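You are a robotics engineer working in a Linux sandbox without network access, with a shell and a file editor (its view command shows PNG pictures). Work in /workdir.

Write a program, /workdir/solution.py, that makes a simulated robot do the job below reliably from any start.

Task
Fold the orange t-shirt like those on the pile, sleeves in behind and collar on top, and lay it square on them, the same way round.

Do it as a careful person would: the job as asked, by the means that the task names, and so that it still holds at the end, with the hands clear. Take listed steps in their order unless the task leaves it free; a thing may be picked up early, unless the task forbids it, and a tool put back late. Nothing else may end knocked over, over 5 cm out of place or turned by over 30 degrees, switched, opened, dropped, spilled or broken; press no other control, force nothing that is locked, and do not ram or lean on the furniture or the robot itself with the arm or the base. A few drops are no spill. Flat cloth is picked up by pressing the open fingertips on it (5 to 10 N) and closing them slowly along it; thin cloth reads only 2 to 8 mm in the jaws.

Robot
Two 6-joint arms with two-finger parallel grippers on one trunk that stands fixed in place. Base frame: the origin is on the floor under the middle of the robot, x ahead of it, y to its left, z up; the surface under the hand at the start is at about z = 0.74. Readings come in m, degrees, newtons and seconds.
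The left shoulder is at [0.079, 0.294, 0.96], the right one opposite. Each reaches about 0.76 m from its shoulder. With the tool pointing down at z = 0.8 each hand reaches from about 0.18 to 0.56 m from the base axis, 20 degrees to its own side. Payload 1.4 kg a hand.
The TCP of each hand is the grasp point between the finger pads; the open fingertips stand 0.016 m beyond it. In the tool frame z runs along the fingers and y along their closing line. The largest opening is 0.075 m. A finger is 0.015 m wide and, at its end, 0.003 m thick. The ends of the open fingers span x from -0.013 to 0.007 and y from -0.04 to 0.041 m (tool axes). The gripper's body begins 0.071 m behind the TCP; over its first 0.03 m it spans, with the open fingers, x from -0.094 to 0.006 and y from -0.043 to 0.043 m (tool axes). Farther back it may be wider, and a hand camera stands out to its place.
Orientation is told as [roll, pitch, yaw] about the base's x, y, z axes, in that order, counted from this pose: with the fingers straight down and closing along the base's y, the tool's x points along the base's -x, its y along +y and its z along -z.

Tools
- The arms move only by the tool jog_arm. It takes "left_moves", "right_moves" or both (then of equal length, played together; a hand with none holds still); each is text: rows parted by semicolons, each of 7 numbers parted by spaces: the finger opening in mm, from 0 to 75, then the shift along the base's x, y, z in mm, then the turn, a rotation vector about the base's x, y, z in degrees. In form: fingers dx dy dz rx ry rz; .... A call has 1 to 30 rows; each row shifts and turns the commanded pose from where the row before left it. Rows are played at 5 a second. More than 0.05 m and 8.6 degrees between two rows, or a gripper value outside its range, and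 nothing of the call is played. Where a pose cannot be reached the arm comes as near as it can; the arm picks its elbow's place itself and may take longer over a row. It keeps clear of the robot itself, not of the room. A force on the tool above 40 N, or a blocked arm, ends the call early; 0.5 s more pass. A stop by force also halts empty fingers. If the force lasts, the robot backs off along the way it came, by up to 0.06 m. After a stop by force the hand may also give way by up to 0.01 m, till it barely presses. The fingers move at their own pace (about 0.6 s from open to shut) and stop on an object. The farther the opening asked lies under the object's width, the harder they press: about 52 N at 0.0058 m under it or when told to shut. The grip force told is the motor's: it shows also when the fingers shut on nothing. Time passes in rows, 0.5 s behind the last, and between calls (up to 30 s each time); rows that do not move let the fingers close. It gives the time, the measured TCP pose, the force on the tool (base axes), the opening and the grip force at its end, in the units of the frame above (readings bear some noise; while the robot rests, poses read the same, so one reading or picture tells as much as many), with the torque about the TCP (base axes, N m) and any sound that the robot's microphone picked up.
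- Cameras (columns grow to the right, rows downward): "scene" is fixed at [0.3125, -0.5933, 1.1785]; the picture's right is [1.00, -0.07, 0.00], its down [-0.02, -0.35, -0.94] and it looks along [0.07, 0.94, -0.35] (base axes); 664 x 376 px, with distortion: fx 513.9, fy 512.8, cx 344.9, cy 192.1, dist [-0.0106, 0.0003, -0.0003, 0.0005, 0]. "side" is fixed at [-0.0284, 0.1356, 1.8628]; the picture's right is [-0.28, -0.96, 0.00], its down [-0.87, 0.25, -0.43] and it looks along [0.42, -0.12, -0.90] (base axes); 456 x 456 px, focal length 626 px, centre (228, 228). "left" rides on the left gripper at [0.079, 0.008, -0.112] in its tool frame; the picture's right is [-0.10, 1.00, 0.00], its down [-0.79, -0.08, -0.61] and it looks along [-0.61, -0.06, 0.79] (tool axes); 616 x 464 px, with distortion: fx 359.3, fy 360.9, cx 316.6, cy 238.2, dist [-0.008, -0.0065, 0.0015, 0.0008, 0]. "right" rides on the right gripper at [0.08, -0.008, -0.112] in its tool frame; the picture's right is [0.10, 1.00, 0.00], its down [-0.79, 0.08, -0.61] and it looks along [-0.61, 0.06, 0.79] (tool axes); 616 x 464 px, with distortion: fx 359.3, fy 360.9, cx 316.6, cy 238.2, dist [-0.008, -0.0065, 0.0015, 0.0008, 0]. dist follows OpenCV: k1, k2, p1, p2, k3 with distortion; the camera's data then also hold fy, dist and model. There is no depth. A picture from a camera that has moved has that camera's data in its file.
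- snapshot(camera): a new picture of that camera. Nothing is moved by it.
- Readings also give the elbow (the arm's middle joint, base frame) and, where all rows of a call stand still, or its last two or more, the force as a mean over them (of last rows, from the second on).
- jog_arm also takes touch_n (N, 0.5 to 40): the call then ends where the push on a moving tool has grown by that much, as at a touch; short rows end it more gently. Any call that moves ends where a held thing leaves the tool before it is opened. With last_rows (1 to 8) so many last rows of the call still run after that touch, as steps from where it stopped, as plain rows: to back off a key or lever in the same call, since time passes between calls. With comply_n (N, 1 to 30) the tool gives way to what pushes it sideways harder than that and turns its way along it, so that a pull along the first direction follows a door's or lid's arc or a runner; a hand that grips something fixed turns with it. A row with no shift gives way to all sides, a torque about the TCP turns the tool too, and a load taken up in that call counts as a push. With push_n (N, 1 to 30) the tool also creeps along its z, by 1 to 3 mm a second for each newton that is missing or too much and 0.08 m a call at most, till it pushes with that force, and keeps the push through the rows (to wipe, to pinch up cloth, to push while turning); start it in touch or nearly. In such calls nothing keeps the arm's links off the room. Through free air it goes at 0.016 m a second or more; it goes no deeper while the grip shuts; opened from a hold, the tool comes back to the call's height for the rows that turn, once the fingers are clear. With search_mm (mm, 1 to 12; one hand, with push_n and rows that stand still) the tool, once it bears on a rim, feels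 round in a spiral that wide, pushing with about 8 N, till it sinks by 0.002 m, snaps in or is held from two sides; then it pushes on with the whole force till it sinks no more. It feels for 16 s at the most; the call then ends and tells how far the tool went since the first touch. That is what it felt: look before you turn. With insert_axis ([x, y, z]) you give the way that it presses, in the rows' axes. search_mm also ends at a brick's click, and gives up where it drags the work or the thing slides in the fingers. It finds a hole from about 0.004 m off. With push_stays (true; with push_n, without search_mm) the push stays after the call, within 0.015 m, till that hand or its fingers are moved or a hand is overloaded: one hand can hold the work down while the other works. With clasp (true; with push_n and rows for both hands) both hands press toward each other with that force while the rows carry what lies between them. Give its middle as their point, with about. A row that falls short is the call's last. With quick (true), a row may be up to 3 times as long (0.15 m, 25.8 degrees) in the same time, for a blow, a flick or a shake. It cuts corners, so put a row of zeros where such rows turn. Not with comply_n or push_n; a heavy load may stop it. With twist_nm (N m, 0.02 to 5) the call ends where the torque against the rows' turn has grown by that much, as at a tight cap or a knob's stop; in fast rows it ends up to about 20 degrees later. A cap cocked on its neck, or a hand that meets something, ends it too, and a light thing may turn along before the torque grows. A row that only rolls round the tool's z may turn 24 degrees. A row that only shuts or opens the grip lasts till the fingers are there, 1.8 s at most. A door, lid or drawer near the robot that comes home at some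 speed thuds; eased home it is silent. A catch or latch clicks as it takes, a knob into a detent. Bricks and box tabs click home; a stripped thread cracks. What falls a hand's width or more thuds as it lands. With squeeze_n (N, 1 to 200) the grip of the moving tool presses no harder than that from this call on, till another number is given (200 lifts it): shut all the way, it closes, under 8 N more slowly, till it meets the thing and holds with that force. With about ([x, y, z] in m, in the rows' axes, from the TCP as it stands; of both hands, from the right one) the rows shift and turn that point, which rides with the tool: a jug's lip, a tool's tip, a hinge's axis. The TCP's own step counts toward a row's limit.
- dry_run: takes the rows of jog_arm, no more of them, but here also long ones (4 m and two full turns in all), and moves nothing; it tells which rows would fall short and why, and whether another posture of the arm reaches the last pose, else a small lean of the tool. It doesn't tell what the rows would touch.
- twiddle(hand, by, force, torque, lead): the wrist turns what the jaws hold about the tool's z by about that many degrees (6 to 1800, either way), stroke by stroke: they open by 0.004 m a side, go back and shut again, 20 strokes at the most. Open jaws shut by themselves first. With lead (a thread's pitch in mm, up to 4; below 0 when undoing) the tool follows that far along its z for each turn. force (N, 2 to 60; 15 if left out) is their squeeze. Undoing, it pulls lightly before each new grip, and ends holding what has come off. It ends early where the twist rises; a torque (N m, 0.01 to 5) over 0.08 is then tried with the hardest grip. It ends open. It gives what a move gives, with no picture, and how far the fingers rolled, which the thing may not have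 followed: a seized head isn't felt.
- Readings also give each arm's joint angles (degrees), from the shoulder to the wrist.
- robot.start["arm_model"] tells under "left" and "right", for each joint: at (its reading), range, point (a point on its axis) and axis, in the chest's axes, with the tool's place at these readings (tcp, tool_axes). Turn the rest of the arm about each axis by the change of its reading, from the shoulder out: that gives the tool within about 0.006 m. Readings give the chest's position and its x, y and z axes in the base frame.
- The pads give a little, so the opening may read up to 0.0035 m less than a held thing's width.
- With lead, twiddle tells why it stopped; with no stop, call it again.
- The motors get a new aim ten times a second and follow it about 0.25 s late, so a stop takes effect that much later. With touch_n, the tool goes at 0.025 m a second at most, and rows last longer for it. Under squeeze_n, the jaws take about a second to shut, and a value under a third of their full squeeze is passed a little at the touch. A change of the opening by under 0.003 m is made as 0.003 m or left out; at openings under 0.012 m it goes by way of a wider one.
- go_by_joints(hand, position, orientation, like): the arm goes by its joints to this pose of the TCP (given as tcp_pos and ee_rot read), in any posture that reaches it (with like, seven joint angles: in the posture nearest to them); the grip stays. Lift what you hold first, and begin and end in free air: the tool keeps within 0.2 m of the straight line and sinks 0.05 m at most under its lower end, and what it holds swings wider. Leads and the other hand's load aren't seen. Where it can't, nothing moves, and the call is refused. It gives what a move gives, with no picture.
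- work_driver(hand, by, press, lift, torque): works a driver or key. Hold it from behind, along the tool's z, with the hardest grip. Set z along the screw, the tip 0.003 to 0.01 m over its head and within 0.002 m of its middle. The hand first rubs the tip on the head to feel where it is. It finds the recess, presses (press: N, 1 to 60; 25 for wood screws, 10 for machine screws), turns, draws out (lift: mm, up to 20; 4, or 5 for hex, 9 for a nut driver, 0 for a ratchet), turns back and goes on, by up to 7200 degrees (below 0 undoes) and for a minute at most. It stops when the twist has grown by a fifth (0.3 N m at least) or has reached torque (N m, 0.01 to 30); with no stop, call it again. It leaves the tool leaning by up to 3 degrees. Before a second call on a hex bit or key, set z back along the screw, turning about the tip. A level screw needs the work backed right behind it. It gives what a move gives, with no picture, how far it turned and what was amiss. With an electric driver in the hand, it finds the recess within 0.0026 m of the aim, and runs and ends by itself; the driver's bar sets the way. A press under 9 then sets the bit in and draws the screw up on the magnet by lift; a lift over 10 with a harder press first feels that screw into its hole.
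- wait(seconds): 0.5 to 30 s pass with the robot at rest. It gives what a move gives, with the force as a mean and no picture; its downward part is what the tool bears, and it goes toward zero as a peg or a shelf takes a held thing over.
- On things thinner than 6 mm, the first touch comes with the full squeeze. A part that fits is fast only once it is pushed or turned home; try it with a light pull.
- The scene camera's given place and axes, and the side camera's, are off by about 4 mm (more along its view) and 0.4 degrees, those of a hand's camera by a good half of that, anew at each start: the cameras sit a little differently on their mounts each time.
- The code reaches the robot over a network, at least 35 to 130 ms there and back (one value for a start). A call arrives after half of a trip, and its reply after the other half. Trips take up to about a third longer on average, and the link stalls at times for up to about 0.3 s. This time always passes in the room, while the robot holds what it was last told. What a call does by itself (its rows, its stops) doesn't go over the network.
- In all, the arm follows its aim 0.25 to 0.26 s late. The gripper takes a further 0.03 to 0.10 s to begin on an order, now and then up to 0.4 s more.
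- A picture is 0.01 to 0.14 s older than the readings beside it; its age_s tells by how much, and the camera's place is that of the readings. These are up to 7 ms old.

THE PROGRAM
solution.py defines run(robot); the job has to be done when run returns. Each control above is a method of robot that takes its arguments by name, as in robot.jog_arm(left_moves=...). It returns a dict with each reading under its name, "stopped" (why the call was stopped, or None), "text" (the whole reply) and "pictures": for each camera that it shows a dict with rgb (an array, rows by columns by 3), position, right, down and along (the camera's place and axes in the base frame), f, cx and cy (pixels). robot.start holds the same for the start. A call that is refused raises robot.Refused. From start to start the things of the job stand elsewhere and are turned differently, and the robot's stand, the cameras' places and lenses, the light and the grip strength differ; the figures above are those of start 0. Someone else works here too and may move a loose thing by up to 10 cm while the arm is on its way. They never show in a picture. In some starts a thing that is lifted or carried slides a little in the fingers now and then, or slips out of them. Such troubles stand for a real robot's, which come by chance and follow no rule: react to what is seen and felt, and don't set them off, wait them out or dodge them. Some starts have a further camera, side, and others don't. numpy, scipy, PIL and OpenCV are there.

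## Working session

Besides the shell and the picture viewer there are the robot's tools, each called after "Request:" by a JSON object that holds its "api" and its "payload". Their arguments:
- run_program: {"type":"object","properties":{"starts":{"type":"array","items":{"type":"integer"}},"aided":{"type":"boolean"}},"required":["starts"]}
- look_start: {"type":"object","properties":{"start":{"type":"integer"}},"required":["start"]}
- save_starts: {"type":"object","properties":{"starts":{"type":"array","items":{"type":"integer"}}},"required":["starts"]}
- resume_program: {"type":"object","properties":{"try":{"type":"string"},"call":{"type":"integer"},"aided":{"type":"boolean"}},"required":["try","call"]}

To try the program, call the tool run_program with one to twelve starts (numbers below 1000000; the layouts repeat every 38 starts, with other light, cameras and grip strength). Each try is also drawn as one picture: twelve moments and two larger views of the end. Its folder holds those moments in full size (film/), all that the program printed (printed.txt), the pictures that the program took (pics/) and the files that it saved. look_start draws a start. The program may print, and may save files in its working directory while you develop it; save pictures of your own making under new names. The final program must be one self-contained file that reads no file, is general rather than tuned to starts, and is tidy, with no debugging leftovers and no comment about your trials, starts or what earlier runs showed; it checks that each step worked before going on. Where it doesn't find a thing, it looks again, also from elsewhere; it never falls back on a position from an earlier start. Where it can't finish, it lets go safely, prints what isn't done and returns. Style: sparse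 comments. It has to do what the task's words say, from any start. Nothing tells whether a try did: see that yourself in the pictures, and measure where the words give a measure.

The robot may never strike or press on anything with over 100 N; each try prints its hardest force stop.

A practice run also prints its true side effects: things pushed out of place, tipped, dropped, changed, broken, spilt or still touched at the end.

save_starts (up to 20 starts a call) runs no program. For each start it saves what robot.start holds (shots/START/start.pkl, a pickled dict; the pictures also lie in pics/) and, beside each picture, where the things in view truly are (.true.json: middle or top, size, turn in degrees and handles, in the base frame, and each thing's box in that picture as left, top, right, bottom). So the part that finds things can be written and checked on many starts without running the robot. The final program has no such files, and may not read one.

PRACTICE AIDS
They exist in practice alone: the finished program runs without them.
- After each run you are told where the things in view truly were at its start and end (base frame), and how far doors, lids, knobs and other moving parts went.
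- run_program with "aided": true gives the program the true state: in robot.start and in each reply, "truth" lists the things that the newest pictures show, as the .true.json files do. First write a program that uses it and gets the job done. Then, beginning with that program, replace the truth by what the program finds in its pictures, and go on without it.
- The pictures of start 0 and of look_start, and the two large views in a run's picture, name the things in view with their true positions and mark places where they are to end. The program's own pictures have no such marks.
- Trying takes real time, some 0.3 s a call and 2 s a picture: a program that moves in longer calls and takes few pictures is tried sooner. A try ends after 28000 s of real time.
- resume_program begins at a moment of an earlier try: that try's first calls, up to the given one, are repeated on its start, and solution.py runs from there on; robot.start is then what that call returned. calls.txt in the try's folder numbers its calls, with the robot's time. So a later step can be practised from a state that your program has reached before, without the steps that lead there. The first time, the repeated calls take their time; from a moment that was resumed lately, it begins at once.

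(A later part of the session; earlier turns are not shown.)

```bash
cd /workdir; cat src/e_job.py
```

```text
def course(arm, packet, goal):
    """The way of a hand that tows a packet by its point LEAD from the table onto the pile.

    The packet follows like a cart with its axle behind the hand, the nearer the higher the hand is.
    Gives the hand's places and headings, and where the point would come to lie if it were dropped.
    """
    first, last = (toward(frame.yaw + heading_of(LEAD)) for frame in (packet, goal))
    start, end = packet.at(*LEAD) - TRAIL * first, goal.at(*LEAD) - (TRAIL + 0.03) * last
    share = np.linspace(0, 1, 44)[:, None]

    def plan(onward, back):
        axle = ((1 - share)**3 * start + 3 * share * (1 - share)**2 * (start + onward * first)
                + 3 * share**2 * (1 - share) * (end - back * last) + share**3 * end)
        axle = np.vstack([axle, end + np.outer(shares(6) * 0.03, last)])
        ways = np.gradient(axle, axis=0)
        steps = np.linalg.norm(ways, axis=1)
        ways, run = ways / steps[:, None], np.cumsum(steps) - steps[0]
        stages = [0, 0.05, 0.12, run[-1] - 0.07, run[-1] - 0.02, run[-1]]
        heights = np.interp(run, stages, [0, 0.08, TOW_HEIGHT, TOW_HEIGHT, PILE_TOP + 0.05, PILE_TOP + 0.016])
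        places = axle + ways * np.interp(run, stages, TRAIL - np.array([0, 0.025, 0.064, 0.06, 0.02, 0]))[:, None]
        curvature = np.linalg.norm(np.gradient(ways, axis=0), axis=1) / steps * (1 + 0.5 * run / run[-1])
        cost = curvature.max() + 60 * max(0, arm.radius(places).max() - 0.57)
        return cost, places + np.outer(heights, UP), ways, axle + TRAIL * ways

    handles = np.arange(0.06, 0.33, 0.02)
    return min((plan(onward, back) for onward in handles for back in handles), key=lambda choice: choice[0])[1:]


class Job:
    def __init__(self, rig):
        self.rig = rig
        self.shirt = self.packet = self.pile = self.near_pile = self.table_edge = self.packet_width = None

    def find_shirt(self, views):
        guess = self.shirt or Frame(np.array([0.27, 0, 0]), 0)
        for offset in (0, 0.1, -0.1, 0):
            rough = search(views, SHIRT, guess, 0.3, 45) if views else guess
            views = self.rig.survey(rough.at(0.18, 0) if rough else guess.at(0.18, offset))
            rough = search(views, SHIRT, rough or guess, 0.2, 45)
            if rough:
                self.shirt, quality = match(views, SHIRT, rough, calibrate=True)
                note('shirt', self.shirt, quality, [arm.skew for arm in self.rig.arms], error(self.shirt, 'shirt'))  #dev
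                if quality > 0.7:
                    return views
            views += self.rig.look_round()
        raise Trouble('the shirt was not found lying flat')

    def find_pile(self):
        guess = self.pile or Frame(np.array([0.42, -0.45, 0]), -10)
        cloth = (self.packet, PILE) if self.packet else (self.shirt, SHIRT)
        for offset in (0, 0, -0.12, 0.12, 0, 0):
            view = self.rig.overlook(guess.at(-0.07, offset), guess.yaw, 0.21)
            rough = search([view], PILE, Frame(guess.origin, 0), 0.25, 45, cloth)
            if rough:
                pile, quality = match([view], PILE, rough)
                note('pile', pile, quality, error(pile, 'pile'))  #dev
                if quality > 0.8 and np.less(pile.gap(guess), (0.035, 8)).all() and not offset:
                    self.pile = pile
                    return
                guess = pile if quality > 0.6 else rough
        raise Trouble('the pile was not found')

    def sight_pile(self):
        """Find the pile again. Gives its frame as seen from close by, where the arm's own errors cancel."""
        for _ in range(3):
            self.find_pile()
            pile, quality = match([self.rig.overlook(self.pile.at(-0.06, -0.035), self.pile.yaw, 0.1)], PILE, self.pile)
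            note('close', pile, quality, error(pile, 'pile'))  #dev
            if quality > 0.6 and np.less(pile.gap(self.pile), (0.03, 6)).all():
                return pile
        raise Trouble('the pile could not be made out from close by')

    def pile_side(self):
        return self.pile.at(*PILE.outline.T)[:, 1].max()

    def cloth(self, middle, height):
        for offset in (0, 0.06, -0.06):
            points = silhouette(self.rig.survey(middle + [offset, 0, 0]), Frame(middle, 0), height, self.pile)
            if points is not None:
                return points
        raise Trouble('the shirt was lost from sight')

    def prepare(self):
        views = self.find_shirt([View(picture, getattr(self.rig, name, None))
                                 for name, picture in self.rig.robot.start['pictures'].items()])
        self.table_edge = table_edge(views + self.rig.look_round(), self.shirt.at(*SHIRT.outline.T)[:, 0].min())
        self.find_pile()
        self.place_shirt()

    def place_shirt(self):
        """Slide the shirt to where both hands reach all of it."""
        goal = Frame(np.array([max(0.23, self.table_edge + 0.004), max(0, self.pile_side() + 0.262), 0]), 2)
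        note('edge', self.table_edge, 'goal', goal)  #dev
        for distance, angle in ((0.012, 3), (0.02, 4), (0.025, 5), (0.03, 6), (0.03, 6)):
            if np.less(self.shirt.gap(goal), (distance, angle)).all():
                return
            drag(self.rig, self.shirt, goal)
            self.shirt = goal
            self.find_shirt([])
        raise Trouble('the shirt could not be slid within reach')

    def fold_hem(self, arm, corner=None):
        """Lay a corner of the hem onto the shirt's back. False if that corner wasn't got hold of."""
        rig, shirt = self.rig, self.shirt
        corner = shirt.at(*SHIRT.outline[1] * [1, arm.side]) if corner is None else corner
        out, axes = arm.side * shirt.v, pointed(upright(shirt.yaw), -shirt.u, 8)
        rig.make_room(arm)
        held = pinch(rig, arm, corner, out, HEM_GRIP, self.pile, axes, 0.018 * shirt.u)
        if held is None:
            return False
        end = shirt.at(0.018, arm.side * (2 * HALF_WIDTH - 0.138))

        def pose(tip, roll, opening=0):
            rolled = pointed(axes, out, roll)
            return arm.pose(tip, rolled, opening, rolled[:, 1])

        if carry(rig, {arm: [pose(tip, 27 * share - 5) for share, tip in arc(held, end, 0.018, 12)]}):
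            rig.play({arm: [pose(end - out * inward + UP * height, roll, 0.024) for inward, height, roll in (
                (0, 0.018, 22), (0, 0.018, 22), (0.008, 0.019, 22), (0.016, 0.02, 22), (0.025, 0.021, 22),
                (0.025, 0.045, 16), (0.025, 0.07, 10))]})
        return True

    def fold_in(self, arm, corner, end):
        """Lay a corner that lies outside the fold line onto the shirt's back."""
        rig, shirt = self.rig, self.shirt
        out = arm.side * shirt.v
        rig.make_room(arm)
        held = pinch(rig, arm, corner, out, SLEEVE_GRIP, self.pile)
        if held is None:
            return

        def pose(tip, roll, opening=0):
            rolled = pointed(upright(shirt.yaw), out, roll)
            return arm.pose(tip, rolled, opening, rolled[:, 1])

        if carry(rig, {arm: [pose(tip, 20 * share - 5) for share, tip in arc(held, end, 0.025, 20)]}):
            peek(rig, arm)  #dev
            rig.play({arm: [pose(end - out * inward + UP * height, roll, opening) for inward, height, roll, opening in (
                (0.004, 0.025, 13, 0.008), (0.008, 0.025, 12, 0.016), (0.012, 0.025, 10, 0.024), (0.02, 0.023, 8, 0.024),
                (0.03, 0.023, 4, 0.024), (0.038, 0.03, 0, 0.024), (0.035, 0.05, 0, 0.024), (0.02, 0.085, 0, 0.024))]})

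    def fold_side(self, arm):
        """Fold in whatever still lies outside the fold line on one side."""
        shirt, out = self.shirt, arm.side * self.shirt.v
        for _ in range(5):
            cloth = self.cloth(shirt.at(0.2, 0), 0.005)
            u, v = (shirt.local(cloth) * [1, arm.side]).T
            note('profile', arm.name, [v[abs(u - a) < 0.01].max(initial=0) for a in (0.02, 0.1, 0.2, 0.3, 0.38)], v.max(), u[v.argmax()])  #dev
            if v.max() < HALF_WIDTH + 0.035:
                return
            corner = outermost(cloth, out)
            if v[u < 0.06].max(initial=0) > HALF_WIDTH + 0.04:
                self.fold_hem(arm, outermost(cloth[u < 0.1], unit(out - shirt.u)))
            elif v.max() > 0.19:
                self.fold_in(arm, corner, shirt.at(0.336, arm.side * (2 * HALF_WIDTH - 0.225) + 0.004))
            else:
                self.fold_in(arm, corner, corner - out * (2 * (v.max() - HALF_WIDTH) - SLEEVE_GRIP.depth))
        raise Trouble(f'the {arm.name} side could not be folded in')

    def fold_sides(self):
        right, left = self.rig.arms
        for _ in range(3):
            if self.fold_hem(right):
                break
            self.find_shirt([])
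            self.place_shirt()
        self.fold_side(right)
        left_half = Shape(SHIRT.outline[:11], SHIRT.heights)
        shirt, quality = match([self.rig.look(right), self.rig.look(left)], left_half, self.shirt)
        note('left half', shirt, quality, shirt.gap(self.shirt))  #dev
        if quality > 0.6:
            self.shirt = shirt
        self.fold_hem(left)
        self.fold_side(left)

    def fold_half(self):
        """Bring the shoulders over to the hem, which turns the chest and the collar up."""
        rig = self.rig
        middle = self.shirt.at(0.22, 0)
        for attempt in range(5):
            cloth = self.cloth(middle, 0.006)
            frame, size = box(cloth, 0)
            middle = frame.origin
            note('strip', frame, size)  #dev
            if size[0] < 0.3:
                self.packet = Frame(middle, frame.yaw + 180)
                return
            aside = frame.at(0.19, 0)[1]
            if abs(aside) > 0.03 + 0.01 * attempt:
                shove(rig, rig.right if aside < 0 else rig.left, frame.at(0.05, 0), frame.at(0.05, -0.7 * aside), 7)
                continue
            u, v = frame.local(cloth).T
            hem = np.percentile(u[abs(v) < 0.07], 0.5)
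            self.bring_over(Frame(frame.at(hem, v[abs(u - hem - 0.05) < 0.03].mean()), frame.yaw), cloth)
        raise Trouble('the shirt could not be folded in half')

    def bring_over(self, strip, cloth):
        rig = self.rig
        rig.travel({arm: arm.pose(strip.at(0.3, arm.side * 0.17, 0.11), upright(strip.yaw - arm.side * 32), 0.03)
                    for arm in rig.arms})
        for arm in rig.arms:
            out = toward(strip.yaw + arm.side * 58)
            if pinch(rig, arm, outermost(cloth, out), out, SHOULDER_GRIP, self.pile) is None:
                return let_go(rig, *rig.arms)
        # Each hand goes to its mirror image across the fold, or the cloth would slew the lower half round.
        strip = Frame(strip.origin, heading_of(rig.right.tip + rig.left.tip - 2 * strip.origin))
        held = strip.local(np.array([arm.tip for arm in rig.arms]))
        note('held', strip, held)  #dev
        paths, ends = {}, {}
        for arm, (u, v) in zip(rig.arms, held):
            end = strip.at(0.026 + held[:, 0].mean() - u, v + arm.side * 0.004)
            axes = pointed(pointed(upright(strip.yaw - arm.side * 90), -arm.side * strip.v, 26), strip.u, 5)
            paths[arm] = [arm.pose(tip, blend(arm.aim.axes, axes, share), 0)
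                          for share, tip in arc(raised(arm.aim.tip, 0), end, 0.028, 26)]
            stroke = strip.u * np.clip(end[0] - TRUNK, 0, 0.04)
            ends[arm] = [Pose(end - stroke * share + UP * height, axes, opening) for share, height, opening in (
                (0.1, 0.028, 0.01), (0.2, 0.028, 0.018), (0.3, 0.028, 0.024), (0.5, 0.024, 0.024),
                (0.8, 0.024, 0.024), (1, 0.034, 0.024), (1, 0.07, 0.024), (0.5, 0.11, 0.024))]
        if carry(rig, paths):
            rig.play(ends)

    def turn_packet(self):
        """Spin the packet till the corner that it is towed by points ahead and to the right. Gives its points."""
        rig = self.rig
        spot = np.array([max(0.37, self.table_edge + 0.15), max(-0.06, self.pile_side() + 0.2), 0])
        even_arc = 2 * (heading_of(self.pile.origin - spot) - heading_of(LEAD)) - self.pile.yaw
        goal = min((Frame(spot, yaw) for yaw in range(88, 121, 4)),
                   key=lambda frame: abs(frame.yaw - even_arc) + 3000 * max(0, rig.right.radius(frame.at(*LEAD)) - 0.47))
        for _ in range(4):
            shove(rig, rig.right, self.packet.origin, goal.origin, 7, wrapped(goal.yaw - self.packet.yaw) / 0.85)
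            cloth = self.cloth(goal.origin, 0.012)
            self.packet, (_, self.packet_width) = box(cloth, goal.yaw)
            note('packet', self.packet, _, self.packet_width, error(self.packet, 'packet'))  #dev
            if np.less(self.packet.gap(goal), (0.05, 22)).all():
                return cloth
        raise Trouble('the folded shirt could not be turned')

    def tow(self, cloth, pile):
        """Draw the packet onto the pile by a corner of its fold. False if that corner wasn't got hold of."""
        rig, arm = self.rig, self.rig.right

        def take(corner, way):
            return pinch(rig, arm, corner, way, PACKET_GRIP, pile, upright(heading_of(way) + 90))

        def pose(tip, way):
            return arm.pose(tip, pointed(upright(heading_of(way) + 90), -way, 20), 0)

        way = toward(self.packet.yaw + heading_of(LEAD))
        held = take(outermost(cloth, way), way)
        if held is None:
            return False
        packet = Frame(self.packet.origin + held - self.packet.at(*LEAD), self.packet.yaw)
        # It lags behind the turn, and is laid down a little short, since it can only be pulled square.
        aside = np.clip(0.8 * (PILE_WIDTH - self.packet_width), -0.012, 0.012)
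        goal = Frame(pile.at(0.022, aside), pile.yaw - 3.3)
        note('goal', goal)  #dev
        places, ways, drops = course(arm, packet, goal)
        path, done = list(map(pose, places, ways)), 1
        for _ in range(4):
            rig.play({arm: path[done:] + path[-1:]}, 0.02)
            done = progress(arm, path)
            if np.linalg.norm(drops[done] - drops[-1]) < 0.025:
                break
            note('SLIP')  #dev
            if not arm.holds():
                on_pile = outside(pile.local(drops[done:done + 1]), PILE.outline)[0] < 0.01
                corner = raised(drops[done] + ways[done] * PACKET_GRIP.depth, PILE_TOP if on_pile else 0)
                if take(corner, ways[done]) is None:
                    raise Trouble('the folded shirt slipped from the hand')
        else:
            raise Trouble('the folded shirt could not be drawn onto the pile')
        rig.settle({arm: places[-1]}, 0.004)
        peek(rig, arm)  #dev
        put_down(rig, arm, upright(heading_of(ways[-1]) + 90), ways[-1])
        return True

    def stack(self):
        for _ in range(3):
            cloth = self.turn_packet()
            self.rig.make_room(self.rig.right)
            self.near_pile = self.sight_pile()
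            if self.tow(cloth, self.near_pile):
                return
        raise Trouble('the folded shirt could not be got hold of')

    def top_shirt(self):
        """The frame of the shirt that lies on the pile, carried over to the pile as seen from close by."""
        for aside in (0, 0.05, -0.05):
            view = self.rig.overlook(self.pile.at(-0.095, aside), self.pile.yaw, 0.21)
            fold, clearness = view.fold_edge(self.pile)
            middle = view.print_middle(fold)
            note('print', clearness, self.pile.local(fold.at(HALF_LENGTH, middle or 0)), fold.yaw - self.pile.yaw)  #dev
            if clearness > 0.05 and middle is not None:
                return Frame(self.near_pile.at(*self.pile.local(fold.at(HALF_LENGTH, middle))),
                             self.near_pile.yaw + fold.yaw - self.pile.yaw)
        raise Trouble('the shirt was not found on the pile')

    def square(self):
        goal = Frame(self.near_pile.at(-0.004, -0.002), self.near_pile.yaw)
        packet = self.top_shirt()
        for limits in ((0.009, 3.5), (0.015, 7), (0.02, 9)):
            if np.less(packet.gap(goal), limits).all():
                return
            if not draw_back(self.rig, self.rig.right, packet, goal, self.near_pile):
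                break
            packet = self.top_shirt()
        if not np.less(packet.gap(goal), (0.025, 10)).all():
            raise Trouble('the shirt does not lie square on the pile')


def run(robot):
    rig = Rig(robot)
    job = Job(rig)
    steps = [(job.prepare, 'bringing the shirt within reach'), (job.fold_sides, 'folding the sleeves in'),
             (job.fold_half, 'folding the shirt in half'), (job.stack, 'laying it on the pile'),
             (job.square, 'squaring it with the pile')]
    steps = staged(job, steps)  #dev
    try:
        while steps:
            steps[0][0]()
            steps.pop(0)
    except (Trouble, robot.Refused) as trouble:
        print(f'Stopped, because {trouble}. Not done: ' + ', '.join(name for _, name in steps))
        let_go(rig, *rig.arms)
    inspect(job)  #dev
    rig.park(*rig.arms)
```

```bash
cd /workdir; cat w7.py; cat build.py; cat ed.py
```

```text
from lk import *
from w3 import pose
import re
np.set_printoptions(precision=1,suppress=True,linewidth=220)
num=lambda s:np.array(re.findall(r'-?\d+\.?\d*',s),float)
def side(view,frame,us,s,h):
    U,V=np.meshgrid(us,np.arange(0,0.2,0.001)); return np.median(((view.sample(view.label,frame.at(U,s*V,h))>0.5)*V).max(0))
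R=[]
for d in dirs(sys.argv[1]):
    A_=open(d+'/log.txt').read().splitlines(); K=kept(d); L=[l[2:] for l in A_ if l.startswith('#')]
    pl=num([l for l in L if l.startswith('pile')][-1]); P=Frame(np.r_[pl[:2],0],pl[2]); W=num([l for l in L if l.startswith('packet')][-1])[4]
    e=[l for l in A_ if l.startswith('# END')]; s,p=eval(e[0][6:].replace('} {','},{')); f=Frame(np.array(p['centre']),p['yaw']+90)
    n4=int([l for l in L if l.startswith('STAGE 4')][0].split()[3])
    k=[k for k in K if k['n']>n4][0]; v=view(k); G,q=v.fold_edge(P); t=pose([t for t in k['truth'] if 'own_corners' in t][0],f); vv=v.print_middle(G)
    pr=P.local(G.at(0.104,vv))[1]*1000; us=np.arange(0.03,0.1,0.004)
    l,r=(side(v,G,us,s,PILE_TOP+0.008) for s in (1,-1)); mid=P.local(G.at(0.065,0))[1]
    lj,rj=l+mid-0.093,r-mid-0.093; un=P.local(G.at(0.104,(l-r)/2))[1]*1000
    tv=(t['c'][1]+t['C'][:,1].mean())/2; tw=(t['C'][1,1]+t['C'][2,1]-t['C'][0,1]-t['C'][3,1])/2
    cl=P.local(G.at(0.104,(l-W/2) if lj>rj else W/2-r))[1]*1000
    R.append([tv,pr,un,cl,lj*1000,rj*1000,G.yaw-P.yaw,W*1000,tw]); print(d[5:],np.array(R[-1]))
R=np.array(R); y=R[:,0]
for name,cols in dict(pr=[1],un=[2],cl=[3],pu=[1,2],pc=[1,3],uy=[2,6],puy=[1,2,6]).items():
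    M=np.c_[np.ones(len(y)),R[:,cols]]; co=np.linalg.lstsq(M,y,rcond=None)[0]; print(name,co.round(2).tolist(),(y-M@co).std().round(1),'raw',(R[:,cols[0]]-y).mean().round(1),(R[:,cols[0]]-y).std().round(1))
print(y.std())
import sys,glob,re
src=''.join(open(f).read() for f in sorted(glob.glob('src/*.py')))
a=dict(x.split('=',1) for x in sys.argv[1:] if '=' in x)
if 'final' in sys.argv:
    src=''.join(l for l in src.splitlines(True) if not l.rstrip().endswith('#dev')).rstrip()+'\n'
else:
    res=None
    if 'resume' in a:
        d,st=a['resume'].split(':'); res=[]
        for x in d.split(','):
          for r in sorted(glob.glob(f'runs/{x}' if '_' in x else f'runs/{x}_*')):
            s=[s for s in map(eval,open(r+'/state.txt')) if s['stage']==int(st)][0]
            s['time']=float(open(r+'/calls.txt').read().splitlines()[s['call']-1].split()[1]); res.append(s); print(r[5:],s['call'],s['time'])
    src+=[l for l in open('base.py') if l.startswith('MODEL')][0]+f"\nRESUME={res}\nUNTIL={a.get('until',5)}\n"+open('dev.py').read()+a.get('extra','').replace(';;','\n')+'\n'+(open(a['file']).read() if 'file' in a else '')
open('solution.py','w').write(src); compile(src,'solution.py','exec')
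def sub(f,a,b,new):
    f='src/'+f+'.py'; s=open(f).read(); i=s.index(a); j=s.index(b,i) if b else len(s); open(f,'w').write(s[:i]+new+s[j:])
def rep(f,a,b):
    f='src/'+f+'.py'; s=open(f).read(); assert a in s,a; open(f,'w').write(s.replace(a,b))
```

```bash
cd /workdir; grep '^#' runs/052_start4207/log.txt | cut -c1-220 | head -70; cat w3.py; cat mock2.py; cat dev.py
```

```text
# shirt <0.207 -0.067 12.4> 0.993 [[-3.789 -3.209 0.778] [-2.942 -0.050 -2.217]] err [-1.4 -1.5  0.5]
# pile <0.301 -0.478 5.0> 0.902 err [4.5 7.  1. ]
# pile <0.303 -0.475 4.5> 0.964 err [7.  9.1 0.5]
# edge 0.160 goal <0.230 0.000 2.0>
# spots [[0.080 -0.040] [0.310 0.120]]
# hover 0.972 [0.001 0.348]
# shirt <0.229 -0.001 1.0> 0.773 [[-3.789 -3.209 0.778] [-2.942 -0.050 -2.217]] err [-16.5  -2.8   0.1]
# STAGE 1 call 23 {'centre': [0.467, 0.005, 0.742], 'corners': [[0.238, -0.162, 0.742], [0.579, -0.243, 0.742], [0.571, 0.258, 0.742], [0.252, 0.167, 0.742]], 'top_z': 0.747, 'own_corners': [[0.238, -0.162, 0.742], [0.25
# corner right [0.231 -0.167 0.740] [0.235 -0.168 0.740]
# profile right [0.079 0.108 0.178 0.240 0.145] 0.244 0.286
# corner right [0.514 -0.239 0.740] [0.513 -0.236 0.740]
# profile right [0.079 0.080 0.076 0.080 0.093] 0.094 0.404
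# left half <0.229 -0.007 0.5> 0.697 [0.007 0.520]
# corner left [0.227 0.159 0.740] [0.247 0.161 0.740]
# profile left [0.064 0.075 0.162 0.229 0.155] 0.237 0.270
# corner left [0.502 0.232 0.740] [0.502 0.230 0.740]
# profile left [0.066 0.067 0.076 0.077 0.091] 0.092 0.399
# STAGE 2 call 88 {'centre': [0.455, 0.0, 0.749], 'corners': [[0.229, 0.058, 0.752], [0.23, -0.077, 0.742], [0.648, -0.07, 0.743], [0.645, 0.089, 0.75]], 'top_z': 0.773, 'own_corners': [[0.23, -0.005, 0.758], [0.238, -0.
# strip <0.438 -0.002 2.5> [0.428 0.153]
# corner right [0.641 -0.075 0.740] [0.640 -0.072 0.740]
# corner left [0.645 0.089 0.740] [0.643 0.087 0.740]
# held <0.225 -0.014 2.8> [[0.408 -0.057] [0.423 0.057]]
# strip <0.304 -0.015 2.5> [0.207 0.164]
# STAGE 3 call 116 {'centre': [0.32, -0.008, 0.756], 'corners': [[0.213, 0.059, 0.765], [0.214, -0.076, 0.753], [0.41, -0.082, 0.763], [0.407, 0.066, 0.769]], 'top_z': 0.784, 'own_corners': [[0.217, -0.002, 0.756], [0.22
# shove [0.066 -0.045 0.000] [-0.007 -0.003 0.020]
# packet <0.350 -0.057 96.5> 0.218 0.168 err [3.3 1.  4.3]
# pile <0.303 -0.475 4.3> 0.964 err [6.8 9.5 0.3]
# close <0.302 -0.475 4.8> 0.976 err [5.8 9.6 0.8]
# corner right [0.424 -0.152 0.740] [0.425 -0.147 0.740]
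# goal <0.323 -0.461 1.5>
# STAGE 4 call 149 {'centre': [0.304, -0.494, 0.795], 'corners': [[0.206, -0.433, 0.801], [0.237, -0.57, 0.817], [0.413, -0.557, 0.791], [0.405, -0.404, 0.782]], 'top_z': 0.819, 'own_corners': [[0.412, -0.484, 0.795], [0
# print 0.316 [0.008 -0.015] 0.000
# pull [-0.012 0.013] 0.000 0.081 [-0.096 0.050]
# STOP ["right hand out of reach, approached as far as the arm canrow 1 (row 1: the arm would meet the robot's body; short by 0.006 m and 0.0 degrees)"] None
# AIM [[right 1 0.006]]
# STOP ["right hand out of reach, approached as far as the arm canrow 2 (row 2: the arm would meet the robot's body; short by 0.005 m and 0.0 degrees)"] None
# AIM [[right 2 0.005]]
# STOP ["right hand out of reach, approached as far as the arm canrow 1 (row 1: the arm would meet the robot's body; short by 0.037 m and 0.0 degrees)"] None
# AIM [[right 1 0.037]]
# MISS
# STOP ["right hand out of reach, approached as far as the arm canrow 2 (row 2: the arm would meet the robot's body; short by 0.013 m and 0.0 degrees)"] None
# AIM [[right 2 0.013]]
# CRAMPED right [0.214 -0.427 0.832]
# STOP ["right hand out of reach, approached as far as the arm canrow 1 (row 1: the arm would meet the robot's body; short by 0.004 m and 0.0 degrees)"] None
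# AIM [[right 1 0.004]]
# STOP ["right hand out of reach, approached as far as the arm canrow 1 (row 1: the arm would meet the robot's body; short by 0.036 m and 0.0 degrees)"] None
# AIM [[right 1 0.036]]
# MISS
# STOP ["right hand out of reach, approached as far as the arm canrow 2 (row 2: the arm would meet the robot's body; short by 0.008 m and 0.0 degrees)"] None
# AIM [[right 2 0.008]]
# CRAMPED right [0.208 -0.427 0.832]
# CRAMPED right [0.211 -0.430 0.832]
# CRAMPED right [0.215 -0.432 0.832]
# STOP ["right hand out of reach, approached as far as the arm canrow 1 (row 1: the arm would meet the robot's body; short by 0.007 m and 0.0 degrees)"] None
# AIM [[right 1 0.007]]
# STOP ["right hand out of reach, approached as far as the arm canrow 1 (row 1: the arm would meet the robot's body; short by 0.005 m and 0.0 degrees)"] None
# AIM [[right 1 0.005]]
# STOP ["right hand out of reach, approached as far as the arm canrow 1 (row 1: the arm would meet the robot's body; short by 0.036 m and 0.0 degrees)"] None
# AIM [[right 1 0.036]]
# MISS
# STOP ["right hand out of reach, approached as far as the arm canrow 2 (row 2: the arm would meet the robot's body; short by 0.015 m and 0.0 degrees)"] None
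# AIM [[right 2 0.015]]
# CRAMPED right [0.215 -0.432 0.860]
# print 0.318 [0.008 -0.015] 0.000
# pull [-0.012 0.013] 0.000 0.085 [-0.096 0.050]
# STOP ["right hand out of reach, approached as far as the arm canrow 2 (row 2: the arm would meet the robot's body; short by 0.004 m and 0.0 degrees)"] None
# AIM [[right 2 0.004]]
# STOP ["right hand out of reach, approached as far as the arm canrow 1 (row 1: the arm would meet the robot's body; short by 0.034 m and 0.0 degrees)"] None
# AIM [[right 1 0.034]]
# MISS
# packet pose on the pile at every look after the tow
from lk import *
import re
np.set_printoptions(precision=0,suppress=True,linewidth=220)
def pose(s,f):
    C=f.local(np.array(s['corners']))*1000; C=np.array([C[(C@k).argmax()] for k in ([-1,-1],[-1,1],[1,1],[1,-1])])
    near=np.degrees(np.arctan2(C[0,0]-C[1,0],C[1,1]-C[0,1])); side=np.degrees(np.arctan2(*(C[2]+C[3]-C[0]-C[1])[::-1]))
    L=lambda k:f.local(np.array(s[k]))*1000
    return dict(c=L('centre'),C=C,near=near,side=side,neck=L('neck'),hem=L('own_corners')[:2].mean(0),top=(s['top_z']-0.782)*1000)
def show(p): return f"c {p['c']} yaw {p['near']:3.0f} {p['side']:3.0f} C {p['C'].ravel()} neck {p['neck']} hem {p['hem']} top {p['top']:.0f}"
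if __name__=='__main__':
  R=[]
  for d in dirs(sys.argv[1]):
    A=open(d+'/log.txt').read().splitlines(); K=pickle.load(open(d+'/kept.pkl','rb'))
    e=[l for l in A if l.startswith('# END')]
    if not e: print(d,'no end'); continue
    s,p=eval(e[0][6:].replace('} {','},{')); f=Frame(np.array(p['centre']),p['yaw']+90)
    ns=[int(l.split()[0]) for l in A if ' put_down ' in l]; name=d[5:].replace('_start',':').ljust(9)
    if not any(' put_down tow' in l for l in A): ns=[0]+ns
    for n in ns:
        t=[t for k in K if k['n']>n for t in k['truth'] or [] if 'own_corners' in t][0]; print(name,show(pose(t,f))); name=' '*9
        nx=[m for m in ns if m>n]+[9999]; cur=0
        for l in A:
            if l[0].isdigit(): cur=int(l.split()[0])
            elif n<=cur<nx[0] and l.startswith(('# pull','# MISS','# SLIP','# STOP','# print')) and len(sys.argv)>2: print(' '*12,l[2:150])
    q=pose(s,f); R.append(np.r_[q['c'],q['near'],q['side'],q['C'].ravel(),q['neck'],q['hem'],q['top']])
  print('mean',np.mean(R,0)); print('sd  ',np.std(R,0))
import sys,os,numpy as np,cv2,time
from scipy.spatial.transform import Rotation as Rot
import base
from vis0 import load,frame,proj
src=open('solution.py').read()
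MOUNT={'left':([0.079,0.008,-0.112],[[-0.10,1,0],[-0.79,-0.08,-0.61],[-0.61,-0.06,0.79]]),'right':([0.08,-0.008,-0.112],[[0.10,1,0],[-0.79,0.08,-0.61],[-0.61,0.06,0.79]])}
def one(n):
    g={}; exec(compile(src,'solution.py','exec'),g); F=g['Frame']
    d,sh,p=load(n); o,u,v=frame(sh)
    W=dict(f=F(o,g['heading_of'](u)),o=g['SHIRT'].outline.copy(),pile=F(np.array(p[0]['centre']),p[0]['yaw']+90) if p else F(np.array([0.297,-0.485,0]),4),h=0.003)
    def after(obj,name,fn):
        old=getattr(obj,name) if not isinstance(obj,dict) else obj[name]
        def new(*a,**k): r=old(*a,**k); fn(*a,**k); return r
        obj.__setitem__(name,new) if isinstance(obj,dict) else setattr(obj,name,new)
    after(g,'drag',lambda rig,s,goal:W.update(f=goal))
    def hem(job,arm,c=None): m=(W['o'][:,0]<0.1)&(W['o'][:,1]*arm.side>0.09); W['o'][m,1]=0.09*arm.side
    def sl(job,arm,c,e): m=(W['o'][:,1]*arm.side>0.09); W['o'][m,1]=0.092*arm.side; W['o'][m,0]=np.minimum(W['o'][m,0]*1.06,0.428)
    after(g['Job'],'fold_hem',hem); after(g['Job'],'fold_in',sl)
    after(g['Job'],'bring_over',lambda *a:W.update(f=F(W['f'].at(0.11,0),180+W['f'].yaw),o=np.array([(-.11,-.095),(-.11,.095),(.11,.088),(.11,-.088)]),h=0.012))
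    def sv(rig,arm,a,b,force,spin=0): W['f']=F(W['f'].origin+b-a,W['f'].yaw+spin*0.88)
    after(g,'shove',sv); E=float(os.environ.get('E',-6)); after(g['Job'],'tow',lambda *a:W.update(f=F(W['pile'].at(0.018-0.0015*E,0.0015*E),W['pile'].yaw+E),h=0.05))
    after(g,'draw_back',lambda *a:W.update(f=F(W['pile'].at(-0.004,0),W['pile'].yaw))); g['View'].fold_edge=lambda s,p:(F(W['f'].at(-0.104,0),W['f'].yaw),0.3); g['View'].print_middle=lambda s,f:0
    class Mock:
        class Refused(Exception): pass
        def __init__(s):
            s.start=d; s.st=dict(d); s.K=base.reachers(s); s.t=0; s.n=0; s.pics=0; s.said=set()
            s.p={h:np.array(d[h+'_tcp_pos']) for h in('left','right')}; s.R={h:base.eul(d[h+'_ee_rot']) for h in s.p}
        def warn(s,*a):
            who=[sys._getframe(i).f_code.co_name for i in (4,5,6)]; k=(a[0],s.n)
            if k not in s.said: s.said.add(k); print(' ',n,s.n,who,*a)
        def jog_arm(s,**kw):
            s.n+=1
            for h in s.p:
                if h+'_moves' not in kw: continue
                rows=kw[h+'_moves'].split(';'); assert len(rows)<=30
                for i,r in enumerate(rows):
                    r=np.array(r.split(),float); assert np.linalg.norm(r[1:4])<=50.0 and np.linalg.norm(r[4:])<=8.6,(s.n,i,r)
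                    s.p[h]=s.p[h]+r[1:4]/1000; s.R[h]=Rot.from_rotvec(r[4:],degrees=True).as_matrix()@s.R[h]
                    sl=s.K[h].slack(s.p[h],s.R[h])
                    if sl<0: s.warn('slack',h,i,round(sl,1),s.p[h].round(3),s.K[h].joints(s.p[h],s.R[h])[0].round())
                    c=s.p[h]+s.R[h]@[0.08,0,-0.112]; over=np.abs(W['pile'].local(c)).max()<0.14
                    wr=s.p[h]-s.R[h][:,2]*0.19
                    if np.hypot(wr[0]-0.06,abs(wr[1])-0.3)<0.16: s.warn('wrist',h,i,wr.round(3))
                    if 0 and (c[0]<0.12 and c[2]<0.9) or 0 and (c[0]<0.17 and c[2]<0.865) or c[2]<(0.79 if over else 0.745): s.warn('camera',h,i,c.round(3))
                    s.st[h+'_width']=max(r[0]/1000,0.003)
                s.st[h+'_tcp_pos']=list(s.p[h].round(4)); s.st[h+'_ee_rot']=list(Rot.from_matrix(s.R[h]@base.R0).as_euler('xyz',degrees=True).round(1))
            s.t+=len(rows)*0.2+0.6; s.st['time_s']=round(s.t,1)
            return dict(s.st,text='')
        def snapshot(s,camera):
            s.n+=1; s.pics+=1; c=dict(d['pictures'][camera])
            if camera in MOUNT:
                A=Rot.from_matrix(np.array(MOUNT[camera][1])).as_matrix()@s.R[camera].T
                c.update(position=s.p[camera]+s.R[camera]@MOUNT[camera][0],right=A[0],down=A[1],along=A[2])
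                H,Wd=c['rgb'].shape[:2]; x,y=np.meshgrid((np.arange(Wd)-c['cx'])/c['f'],(np.arange(H)-c['cy'])/c['fy']); c['dist']=[0]*5
                ray=np.stack([x,y,x*0+1],-1)@A; im=np.full((H,Wd,3),200,np.uint8)
                for f,o,h in [(W['pile'],g['PILE'].outline,z) for z in(0.01,0.02,0.032)]+[(W['f'],W['o'],W['h'])]:
                    P=c['position']+ray*((0.74+h-c['position'][2])/np.minimum(ray[...,2],-1e-3))[...,None]; L=(f.local(P)*1000+600).astype(np.float32)
                    m=np.zeros((1200,1200),np.uint8); cv2.fillPoly(m,[(o*1000+600).astype(np.int32)],1)
                    im[cv2.remap(m,L[...,0],L[...,1],cv2.INTER_NEAREST)>0]=(200,100,40)
                c['rgb']=im
            return dict(pictures={camera:c})
    m=Mock(); t0=time.time(); g['run'](m); print(n,'sim',round(m.t),'calls',m.n,'pics',m.pics,'cpu',round(time.time()-t0),[l[2:-1] for l in open(os.path.abspath('log.txt')) if l.startswith(('# plan','# UNR','# Trace'))],{k:open(os.path.abspath('log.txt')).read().count(k) for k in ('CRAMPED','SHORT')})
    os.rename('log.txt','mocklog.txt')
SUB='tmp/m%d'%os.getpid(); os.makedirs(SUB); os.chdir(SUB); _l=load
def load(n):
    os.chdir('../..'); r=_l(n); os.chdir(SUB); return r
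for n in (sys.argv[1:] or range(38)): one(int(n))


import pickle, traceback
KEPT, LAST = [], {}
def fmt(x):
    if isinstance(x, Frame): return f'<{x.origin[0]:.3f} {x.origin[1]:.3f} {x.yaw:.1f}>'
    if isinstance(x, (list, tuple, np.ndarray)): return '[' + ' '.join(fmt(v) for v in x) + ']'
    if isinstance(x, (float, np.floating)): return f'{x:.3f}'
    return str(x)
def note(*a):
    with open('log.txt', 'a') as f: print('#', *map(fmt, a), file=f)
def trace(rig, paths, r):
    with open('log.txt', 'a') as f:
        import sys
        who = [sys._getframe(i).f_code.co_name for i in (2, 3)]
        for arm in paths:
            print(LAST['n'], r['time_s'], *who, arm.name[0], fmt(arm.aim.tip), 'err', ((arm.tip - arm.aim.tip) * 1000).round().astype(int), np.round(r[arm.name + '_ee_rot']).astype(int), 'F', np.round(r[arm.name + '_contact_force']).astype(int), 'w', arm.width, file=f)
        bad = [k + str(v) for k, v in r.items() if 'out of reach' in k]
        if bad or r['stopped']: print('# STOP', bad, r['stopped'], file=f)
def keep(arm, r):
    KEPT.append(dict(n=LAST['n'], name=arm.name, tip=arm.tip, axes=arm.axes, skew=arm.skew, truth=r.get('truth')))
    for t in r.get('truth') or []:
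        if 'own_corners' in t: LAST['shirt'] = t
    p = [t for t in r.get('truth') or [] if 'size' in t and 'own_corners' not in t]
    if p: LAST['pile'] = max(p, key=lambda t: t['centre'][2])
def peek(rig, arm): rig.look(arm)
def error(f, what):
    t = LAST.get('pile' if what == 'pile' else 'shirt')
    if not t: return ''
    if what == 'pile': T = Frame(np.array(t['centre']), t['yaw'] + 90)
    else:
        c = np.array(t['own_corners']); o = (c[0] + c[1]) / 2
        T = Frame(o, heading_of(t['neck'] - o)) if what == 'shirt' else Frame(np.array(t['centre']), heading_of(np.array(t['neck']) - t['centre']))
    return 'err ' + str(np.r_[T.local(f.origin) * 1000, wrapped(f.yaw - T.yaw)].round(1))
def stacked():
    s, p = LAST.get('shirt'), LAST.get('pile')
    if not s or not p: return ''
    f = Frame(np.array(p['centre']), p['yaw'] + 90); C = f.local(np.array(s['corners'])) * 1000
    C = np.array([C[(C @ k).argmax()] for k in ([-1, -1], [-1, 1], [1, 1], [1, -1])])
    return 'TRUE c ' + fmt((f.local(np.array(s['centre'])) * 1000).astype(int)) + ' NR NL FL FR ' + fmt(C.astype(int)) + ' pile ' + fmt(f)
def staged(job, steps):
    if RESUME:
        for k, v in RESUME['job'].items():
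            setattr(job, k, Frame(np.array(v[1]), v[2]) if isinstance(v, list) and v[0] == 'F' else Shape(np.array(v[1]), v[2]) if isinstance(v, list) else v)
        for arm, s in zip(job.rig.arms, RESUME['skew']): arm.skew, arm.doubt = np.array(s), 1.0
    def wrap(i, f):
        def g():
            f()
            st = {k: ['F', v.origin.round(4).tolist(), float(v.yaw)] if isinstance(v, Frame) else ['S', v.outline.round(4).tolist(), v.heights] if isinstance(v, Shape) else None if v is None else float(v) for k, v in vars(job).items() if k != 'rig'}
            with open('state.txt', 'a') as o: print(dict(stage=i + 1, call=LAST['n'], job=st, skew=[a.skew.round(2).tolist() for a in job.rig.arms]), file=o)
            note('STAGE', i + 1, 'call', LAST['n'], {k: v for k, v in LAST.get('shirt', {}).items() if k != 'name'})
        return g
    return [(wrap(i, f), n) for i, (f, n) in enumerate(steps)][RESUME['stage'] if RESUME else 0:UNTIL]
def inspect(job):
    if UNTIL < 5 or not job.pile: return
    rig, p = job.rig, job.pile
    rig.overlook(p.at(-0.07, 0), p.yaw, 0.21)
    for s in (-1, 1):
        rig.travel({rig.right: rig.right.pose(p.at(-0.04, s * 0.11, 0.17), upright(np.clip(p.yaw - s * 65, rig.right.bearing(p.origin) - 75, rig.right.bearing(p.origin) + 75)), 0.075)}, 0.14); rig.look(rig.right)
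    note('END', LAST.get('shirt'), LAST.get('pile'))
class Counted:
    def __init__(s, r):
        s.r, s.Refused, s.start = r, r.Refused, dict(r.start)
        s.start.setdefault('arm_model', MODEL); s.start.setdefault('pictures', {})
        if RESUME: s.start['pictures'] = dict(scene=0)
        LAST['n'] = RESUME['call'] if RESUME else 0
    def __getattr__(s, k):
        def call(**kw):
            LAST['n'] += 1; return getattr(s.r, k)(**kw)
        return call
main = run
def run(robot):
    global RESUME
    if RESUME: RESUME = min(RESUME, key=lambda s: abs(s['time'] - robot.start['time_s']))
    try: main(Counted(robot))
    except Exception as e:
        note(traceback.format_exc()); print('ERR', repr(e)[:200])
    pickle.dump(KEPT, open('kept.pkl', 'wb'))
```

```bash
cd /workdir; cat lk.py; ls runs/052_start4207/pics | head -20; grep -n '' runs/052_start4207/log.txt | sed -n 1,45p | cut -c1-170
```

```text
# rectified mosaics of kept hand views:  python3 lk.py RUN cols "selector" "x=,y=,res=,h="
import sys,glob,pickle,json,os
exec(open('src/a_geom.py').read()); exec(open('src/b_vis.py').read())
class A:
    def __init__(s,k): s.name=k['name']; s.side=1 if s.name=='left' else -1; s.base=np.array([0.06,0.3*s.side,0.74]); s.skew=k['skew']; s.doubt=1; s.tip=k['tip']; s.axes=k['axes']
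    def drift(s,tip,axes): return np.radians(s.skew[0])*WRIST_LEVER*np.cross(toward(heading_of(tip-s.base)+90),axes[:,2]+UP)
    def hinges(s):
        n=unit(np.cross(UP,s.tip-s.base)); z=s.axes[:,2]; return np.array([n,unit(np.cross(n,z)),z])
def dirs(a): return sum([sorted(glob.glob(f'runs/{x}' if '_' in x else f'runs/{x}_*'),key=lambda d:int(d.split('start')[1].split('_')[0])) for x in a.split(',')],[])
def kept(d):
    K=pickle.load(open(d+'/kept.pkl','rb')); F=[f for f in sorted(glob.glob(d+'/pics/*.png')) if f[-8:-4] in('left','ight') and '/000_' not in f][-len(K):]
    for k,f in zip(K,F): k['file']=f
    return K
def view(k):
    p=json.load(open(k['file'][:-4]+'.json')); p['rgb']=cv2.imread(k['file'])[...,::-1].copy(); v=View(p,A(k)); v.k=k; return v
def surveys(K): return [(a,b) for a,b in zip(K,K[1:]) if a['name']=='right' and b['name']=='left' and b['n']==a['n']+1 and a['tip'][2]>0.9]
def mosaic(vs,x=(0.72,0.16),y=(0.32,-0.32),res=0.002,h=0.004):
    X,Y=np.meshgrid(np.arange(*x,-res),np.arange(*y,-res),indexing='ij'); P=np.stack([X,Y,X*0+TABLE+h],-1); mid=np.mean([v.pivot[1] for v in vs])
    w=np.array([np.abs(v.sample(v.label,P))*(2+v.arm.side*np.sign(Y-mid))+0.01*v.sample(v.rgb,P).max(2)/255 for v in vs]).argmax(0)
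    return np.take_along_axis(np.array([v.sample(v.rgb,P) for v in vs]),w[None,...,None],0)[0][...,::-1].copy()
def save(ims,cols):
    if os.path.exists('tmp/s.png'): os.remove('tmp/s.png')
    while len(ims)%cols: ims.append(ims[0]*0)
    cv2.imwrite('tmp/s.png',np.vstack([np.hstack(ims[i:i+cols]) for i in range(0,len(ims),cols)]))
def tag(im,t): cv2.putText(im,t,(3,13),0,0.45,(0,110,0),1,cv2.LINE_AA); return im
if __name__=='__main__':
    a=sys.argv[1:]; kw=eval('dict('+(a[3] if len(a)>3 else '')+')'); ims=[]
    for d in dirs(a[0]):
        S=surveys(kept(d))
        for p in eval('S'+a[2]): ims.append(tag(mosaic([view(k) for k in p],**kw),f"{d[14:]} #{p[0]['n']}"))
    save(ims,int(a[1]))
000_left.json
000_left.png
000_right.json
000_right.png
000_scene.json
000_scene.png
000_side.json
000_side.png
002_right.json
002_right.png
003_left.json
003_left.png
004_scene.json
004_scene.png
005_side.json
005_side.png
007_right.json
007_right.png
010_right.json
010_right.png
1:1 3.5 travel survey r [0.326 -0.243 0.930] err [1 1 0] [ 1  0 81] F [4 0 2] w 0.0
2:1 3.5 travel survey l [0.426 0.197 0.930] err [-7  0  4] [  0   0 -81] F [-6  3 -1] w 0.0
3:# shirt <0.207 -0.067 12.4> 0.993 [[-3.789 -3.209 0.778] [-2.942 -0.050 -2.217]] err [-1.4 -1.5  0.5]
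4:6 8.0 travel overlook r [0.351 -0.438 0.950] err [-1  1  2] [ 0 -1 -9] F [-5  2 -2] w 0.075
5:# pile <0.301 -0.478 5.0> 0.902 err [4.5 7.  1. ]
6:8 10.1 travel overlook r [0.231 -0.484 0.950] err [1 3 0] [1 0 4] F [ 3 -1  2] w 0.075
7:# pile <0.303 -0.475 4.5> 0.964 err [7.  9.1 0.5]
8:# edge 0.160 goal <0.230 0.000 2.0>
9:# spots [[0.080 -0.040] [0.310 0.120]]
10:10 13.4 travel drag r [0.294 -0.089 0.800] err [-4  0  8] [ 0  1 26] F [1 0 1] w 0.069
11:10 13.4 travel drag l [0.484 0.117 0.800] err [-4  6  7] [  0   1 -24] F [-6  2 -1] w 0.0699
12:# hover 0.972 [0.001 0.348]
13:13 15.1 go drag r [0.294 -0.089 0.758] err [0 4 6] [ 1  0 26] F [1 0 2] w 0.069
14:13 15.1 go drag l [0.484 0.117 0.758] err [ 2  2 10] [  0  -1 -24] F [0 0 2] w 0.0699
15:14 17.5 drag place_shirt r [0.294 -0.089 0.726] err [ 2  5 18] [ 1 -1 25] F [-1 -1 10] w 0.069
16:14 17.5 drag place_shirt l [0.484 0.117 0.718] err [ 6  0 25] [  0  -1 -24] F [2 0 7] w 0.0699
17:15 19.9 drag place_shirt r [0.308 -0.039 0.722] err [ -2 -16  20] [-2  1 16] F [-3 -6 11] w 0.0692
18:15 19.9 drag place_shirt l [0.539 0.134 0.718] err [-15  -8  25] [ -1  -5 -33] F [ 2 -3 11] w 0.0699
19:16 20.9 settle drag r [0.312 -0.019 0.722] err [  3 -13  20] [-2  0 15] F [-3 -5 11] w 0.0692
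20:16 20.9 settle drag l [0.559 0.142 0.718] err [  1 -11  22] [ -1  -9 -33] F [-9  1  6] w 0.0701
21:17 21.8 settle drag l [0.548 0.145 0.718] err [ 18 -16  29] [  0 -12 -34] F [ 5 -4  9] w 0.0699
22:18 22.8 settle drag l [0.536 0.149 0.718] err [ 25 -18  27] [  0 -13 -34] F [ 7 -3  7] w 0.0699
23:19 23.6 settle drag l [0.528 0.151 0.718] err [ 29 -19  27] [  0 -14 -34] F [ 6 -4  7] w 0.0699
24:20 25.6 ease_off drag r [0.315 -0.031 0.802] err [ -2  -3 -11] [-1  1 15] F [ 0  0 -2] w 0.069
25:20 25.6 ease_off drag l [0.557 0.132 0.805] err [ -1   0 -12] [  1 -12 -34] F [ 9 -2  0] w 0.0699
26:21 28.6 travel survey r [0.360 -0.214 0.930] err [3 3 0] [-1  0 81] F [4 1 2] w 0.0
27:21 28.6 travel survey l [0.460 0.226 0.930] err [ 4 -6 -7] [  0  -1 -81] F [ 6 -2  1] w 0.0
28:# shirt <0.229 -0.001 1.0> 0.773 [[-3.789 -3.209 0.778] [-2.942 -0.050 -2.217]] err [-16.5  -2.8   0.1]
29:# STAGE 1 call 23 {'centre': [0.467, 0.005, 0.742], 'corners': [[0.238, -0.162, 0.742], [0.579, -0.243, 0.742], [0.571, 0.258, 0.742], [0.252, 0.167, 0.742]], 'top_z':
30:24 31.9 travel park l [0.320 0.360 0.930] err [-1 -1 -3] [ -1   0 -31] F [4 1 1] w 0.0
31:25 35.3 travel pinch r [0.249 -0.157 0.790] err [ 4 -3  6] [3 7 3] F [ 1 -1  1] w 0.0304
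32:# corner right [0.231 -0.167 0.740] [0.235 -0.168 0.740]
33:27 36.7 go pinch r [0.253 -0.157 0.753] err [4 0 6] [2 7 2] F [0 0 1] w 0.0304
34:28 37.5 settle pinch r [0.249 -0.157 0.753] err [ 5 -1  5] [2 7 2] F [2 0 2] w 0.0304
35:29 39.1 go pinch r [0.250 -0.157 0.733] err [ 4 -1  8] [2 7 2] F [ 0 -2  8] w 0.0304
36:31 41.5 pinch fold_hem r [0.250 -0.142 0.732] err [-1 -4  8] [3 8 2] F [-3 -4  8] w 0.0038
37:32 42.3 pinch fold_hem r [0.253 -0.142 0.740] err [-3 -4  1] [3 8 2] F [-2 -3  1] w 0.0038
38:33 45.5 carry fold_hem r [0.247 -0.034 0.758] err [0 2 5] [-21   7  -2] F [-3 -5  1] w 0.0036
39:34 47.7 fold_hem fold_sides r [0.247 -0.009 0.810] err [ 1 -3  1] [-12   7  -1] F [3 4 2] w 0.0238
40:35 51.2 travel survey r [0.379 -0.217 0.930] err [ 1  0 -8] [ 0  1 81] F [ 1  2 -1] w 0.0
41:35 51.2 travel survey l [0.479 0.223 0.930] err [0 2 3] [  1  -1 -81] F [-8  2 -3] w 0.0
42:# profile right [0.079 0.108 0.178 0.240 0.145] 0.244 0.286
43:38 54.2 travel park l [0.320 0.360 0.930] err [ 1  0 -4] [ -1   1 -31] F [4 0 2] w 0.0
44:39 58.1 travel pinch r [0.514 -0.231 0.790] err [-6 -2  5] [4 0 2] F [-7 -1  0] w 0.0289
45:# corner right [0.514 -0.239 0.740] [0.513 -0.236 0.740]
```

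```bash
cd /workdir; python3 lk.py 052_start4207 4 "[:8]" "res=0.0018"
```

```text
(no output)
```

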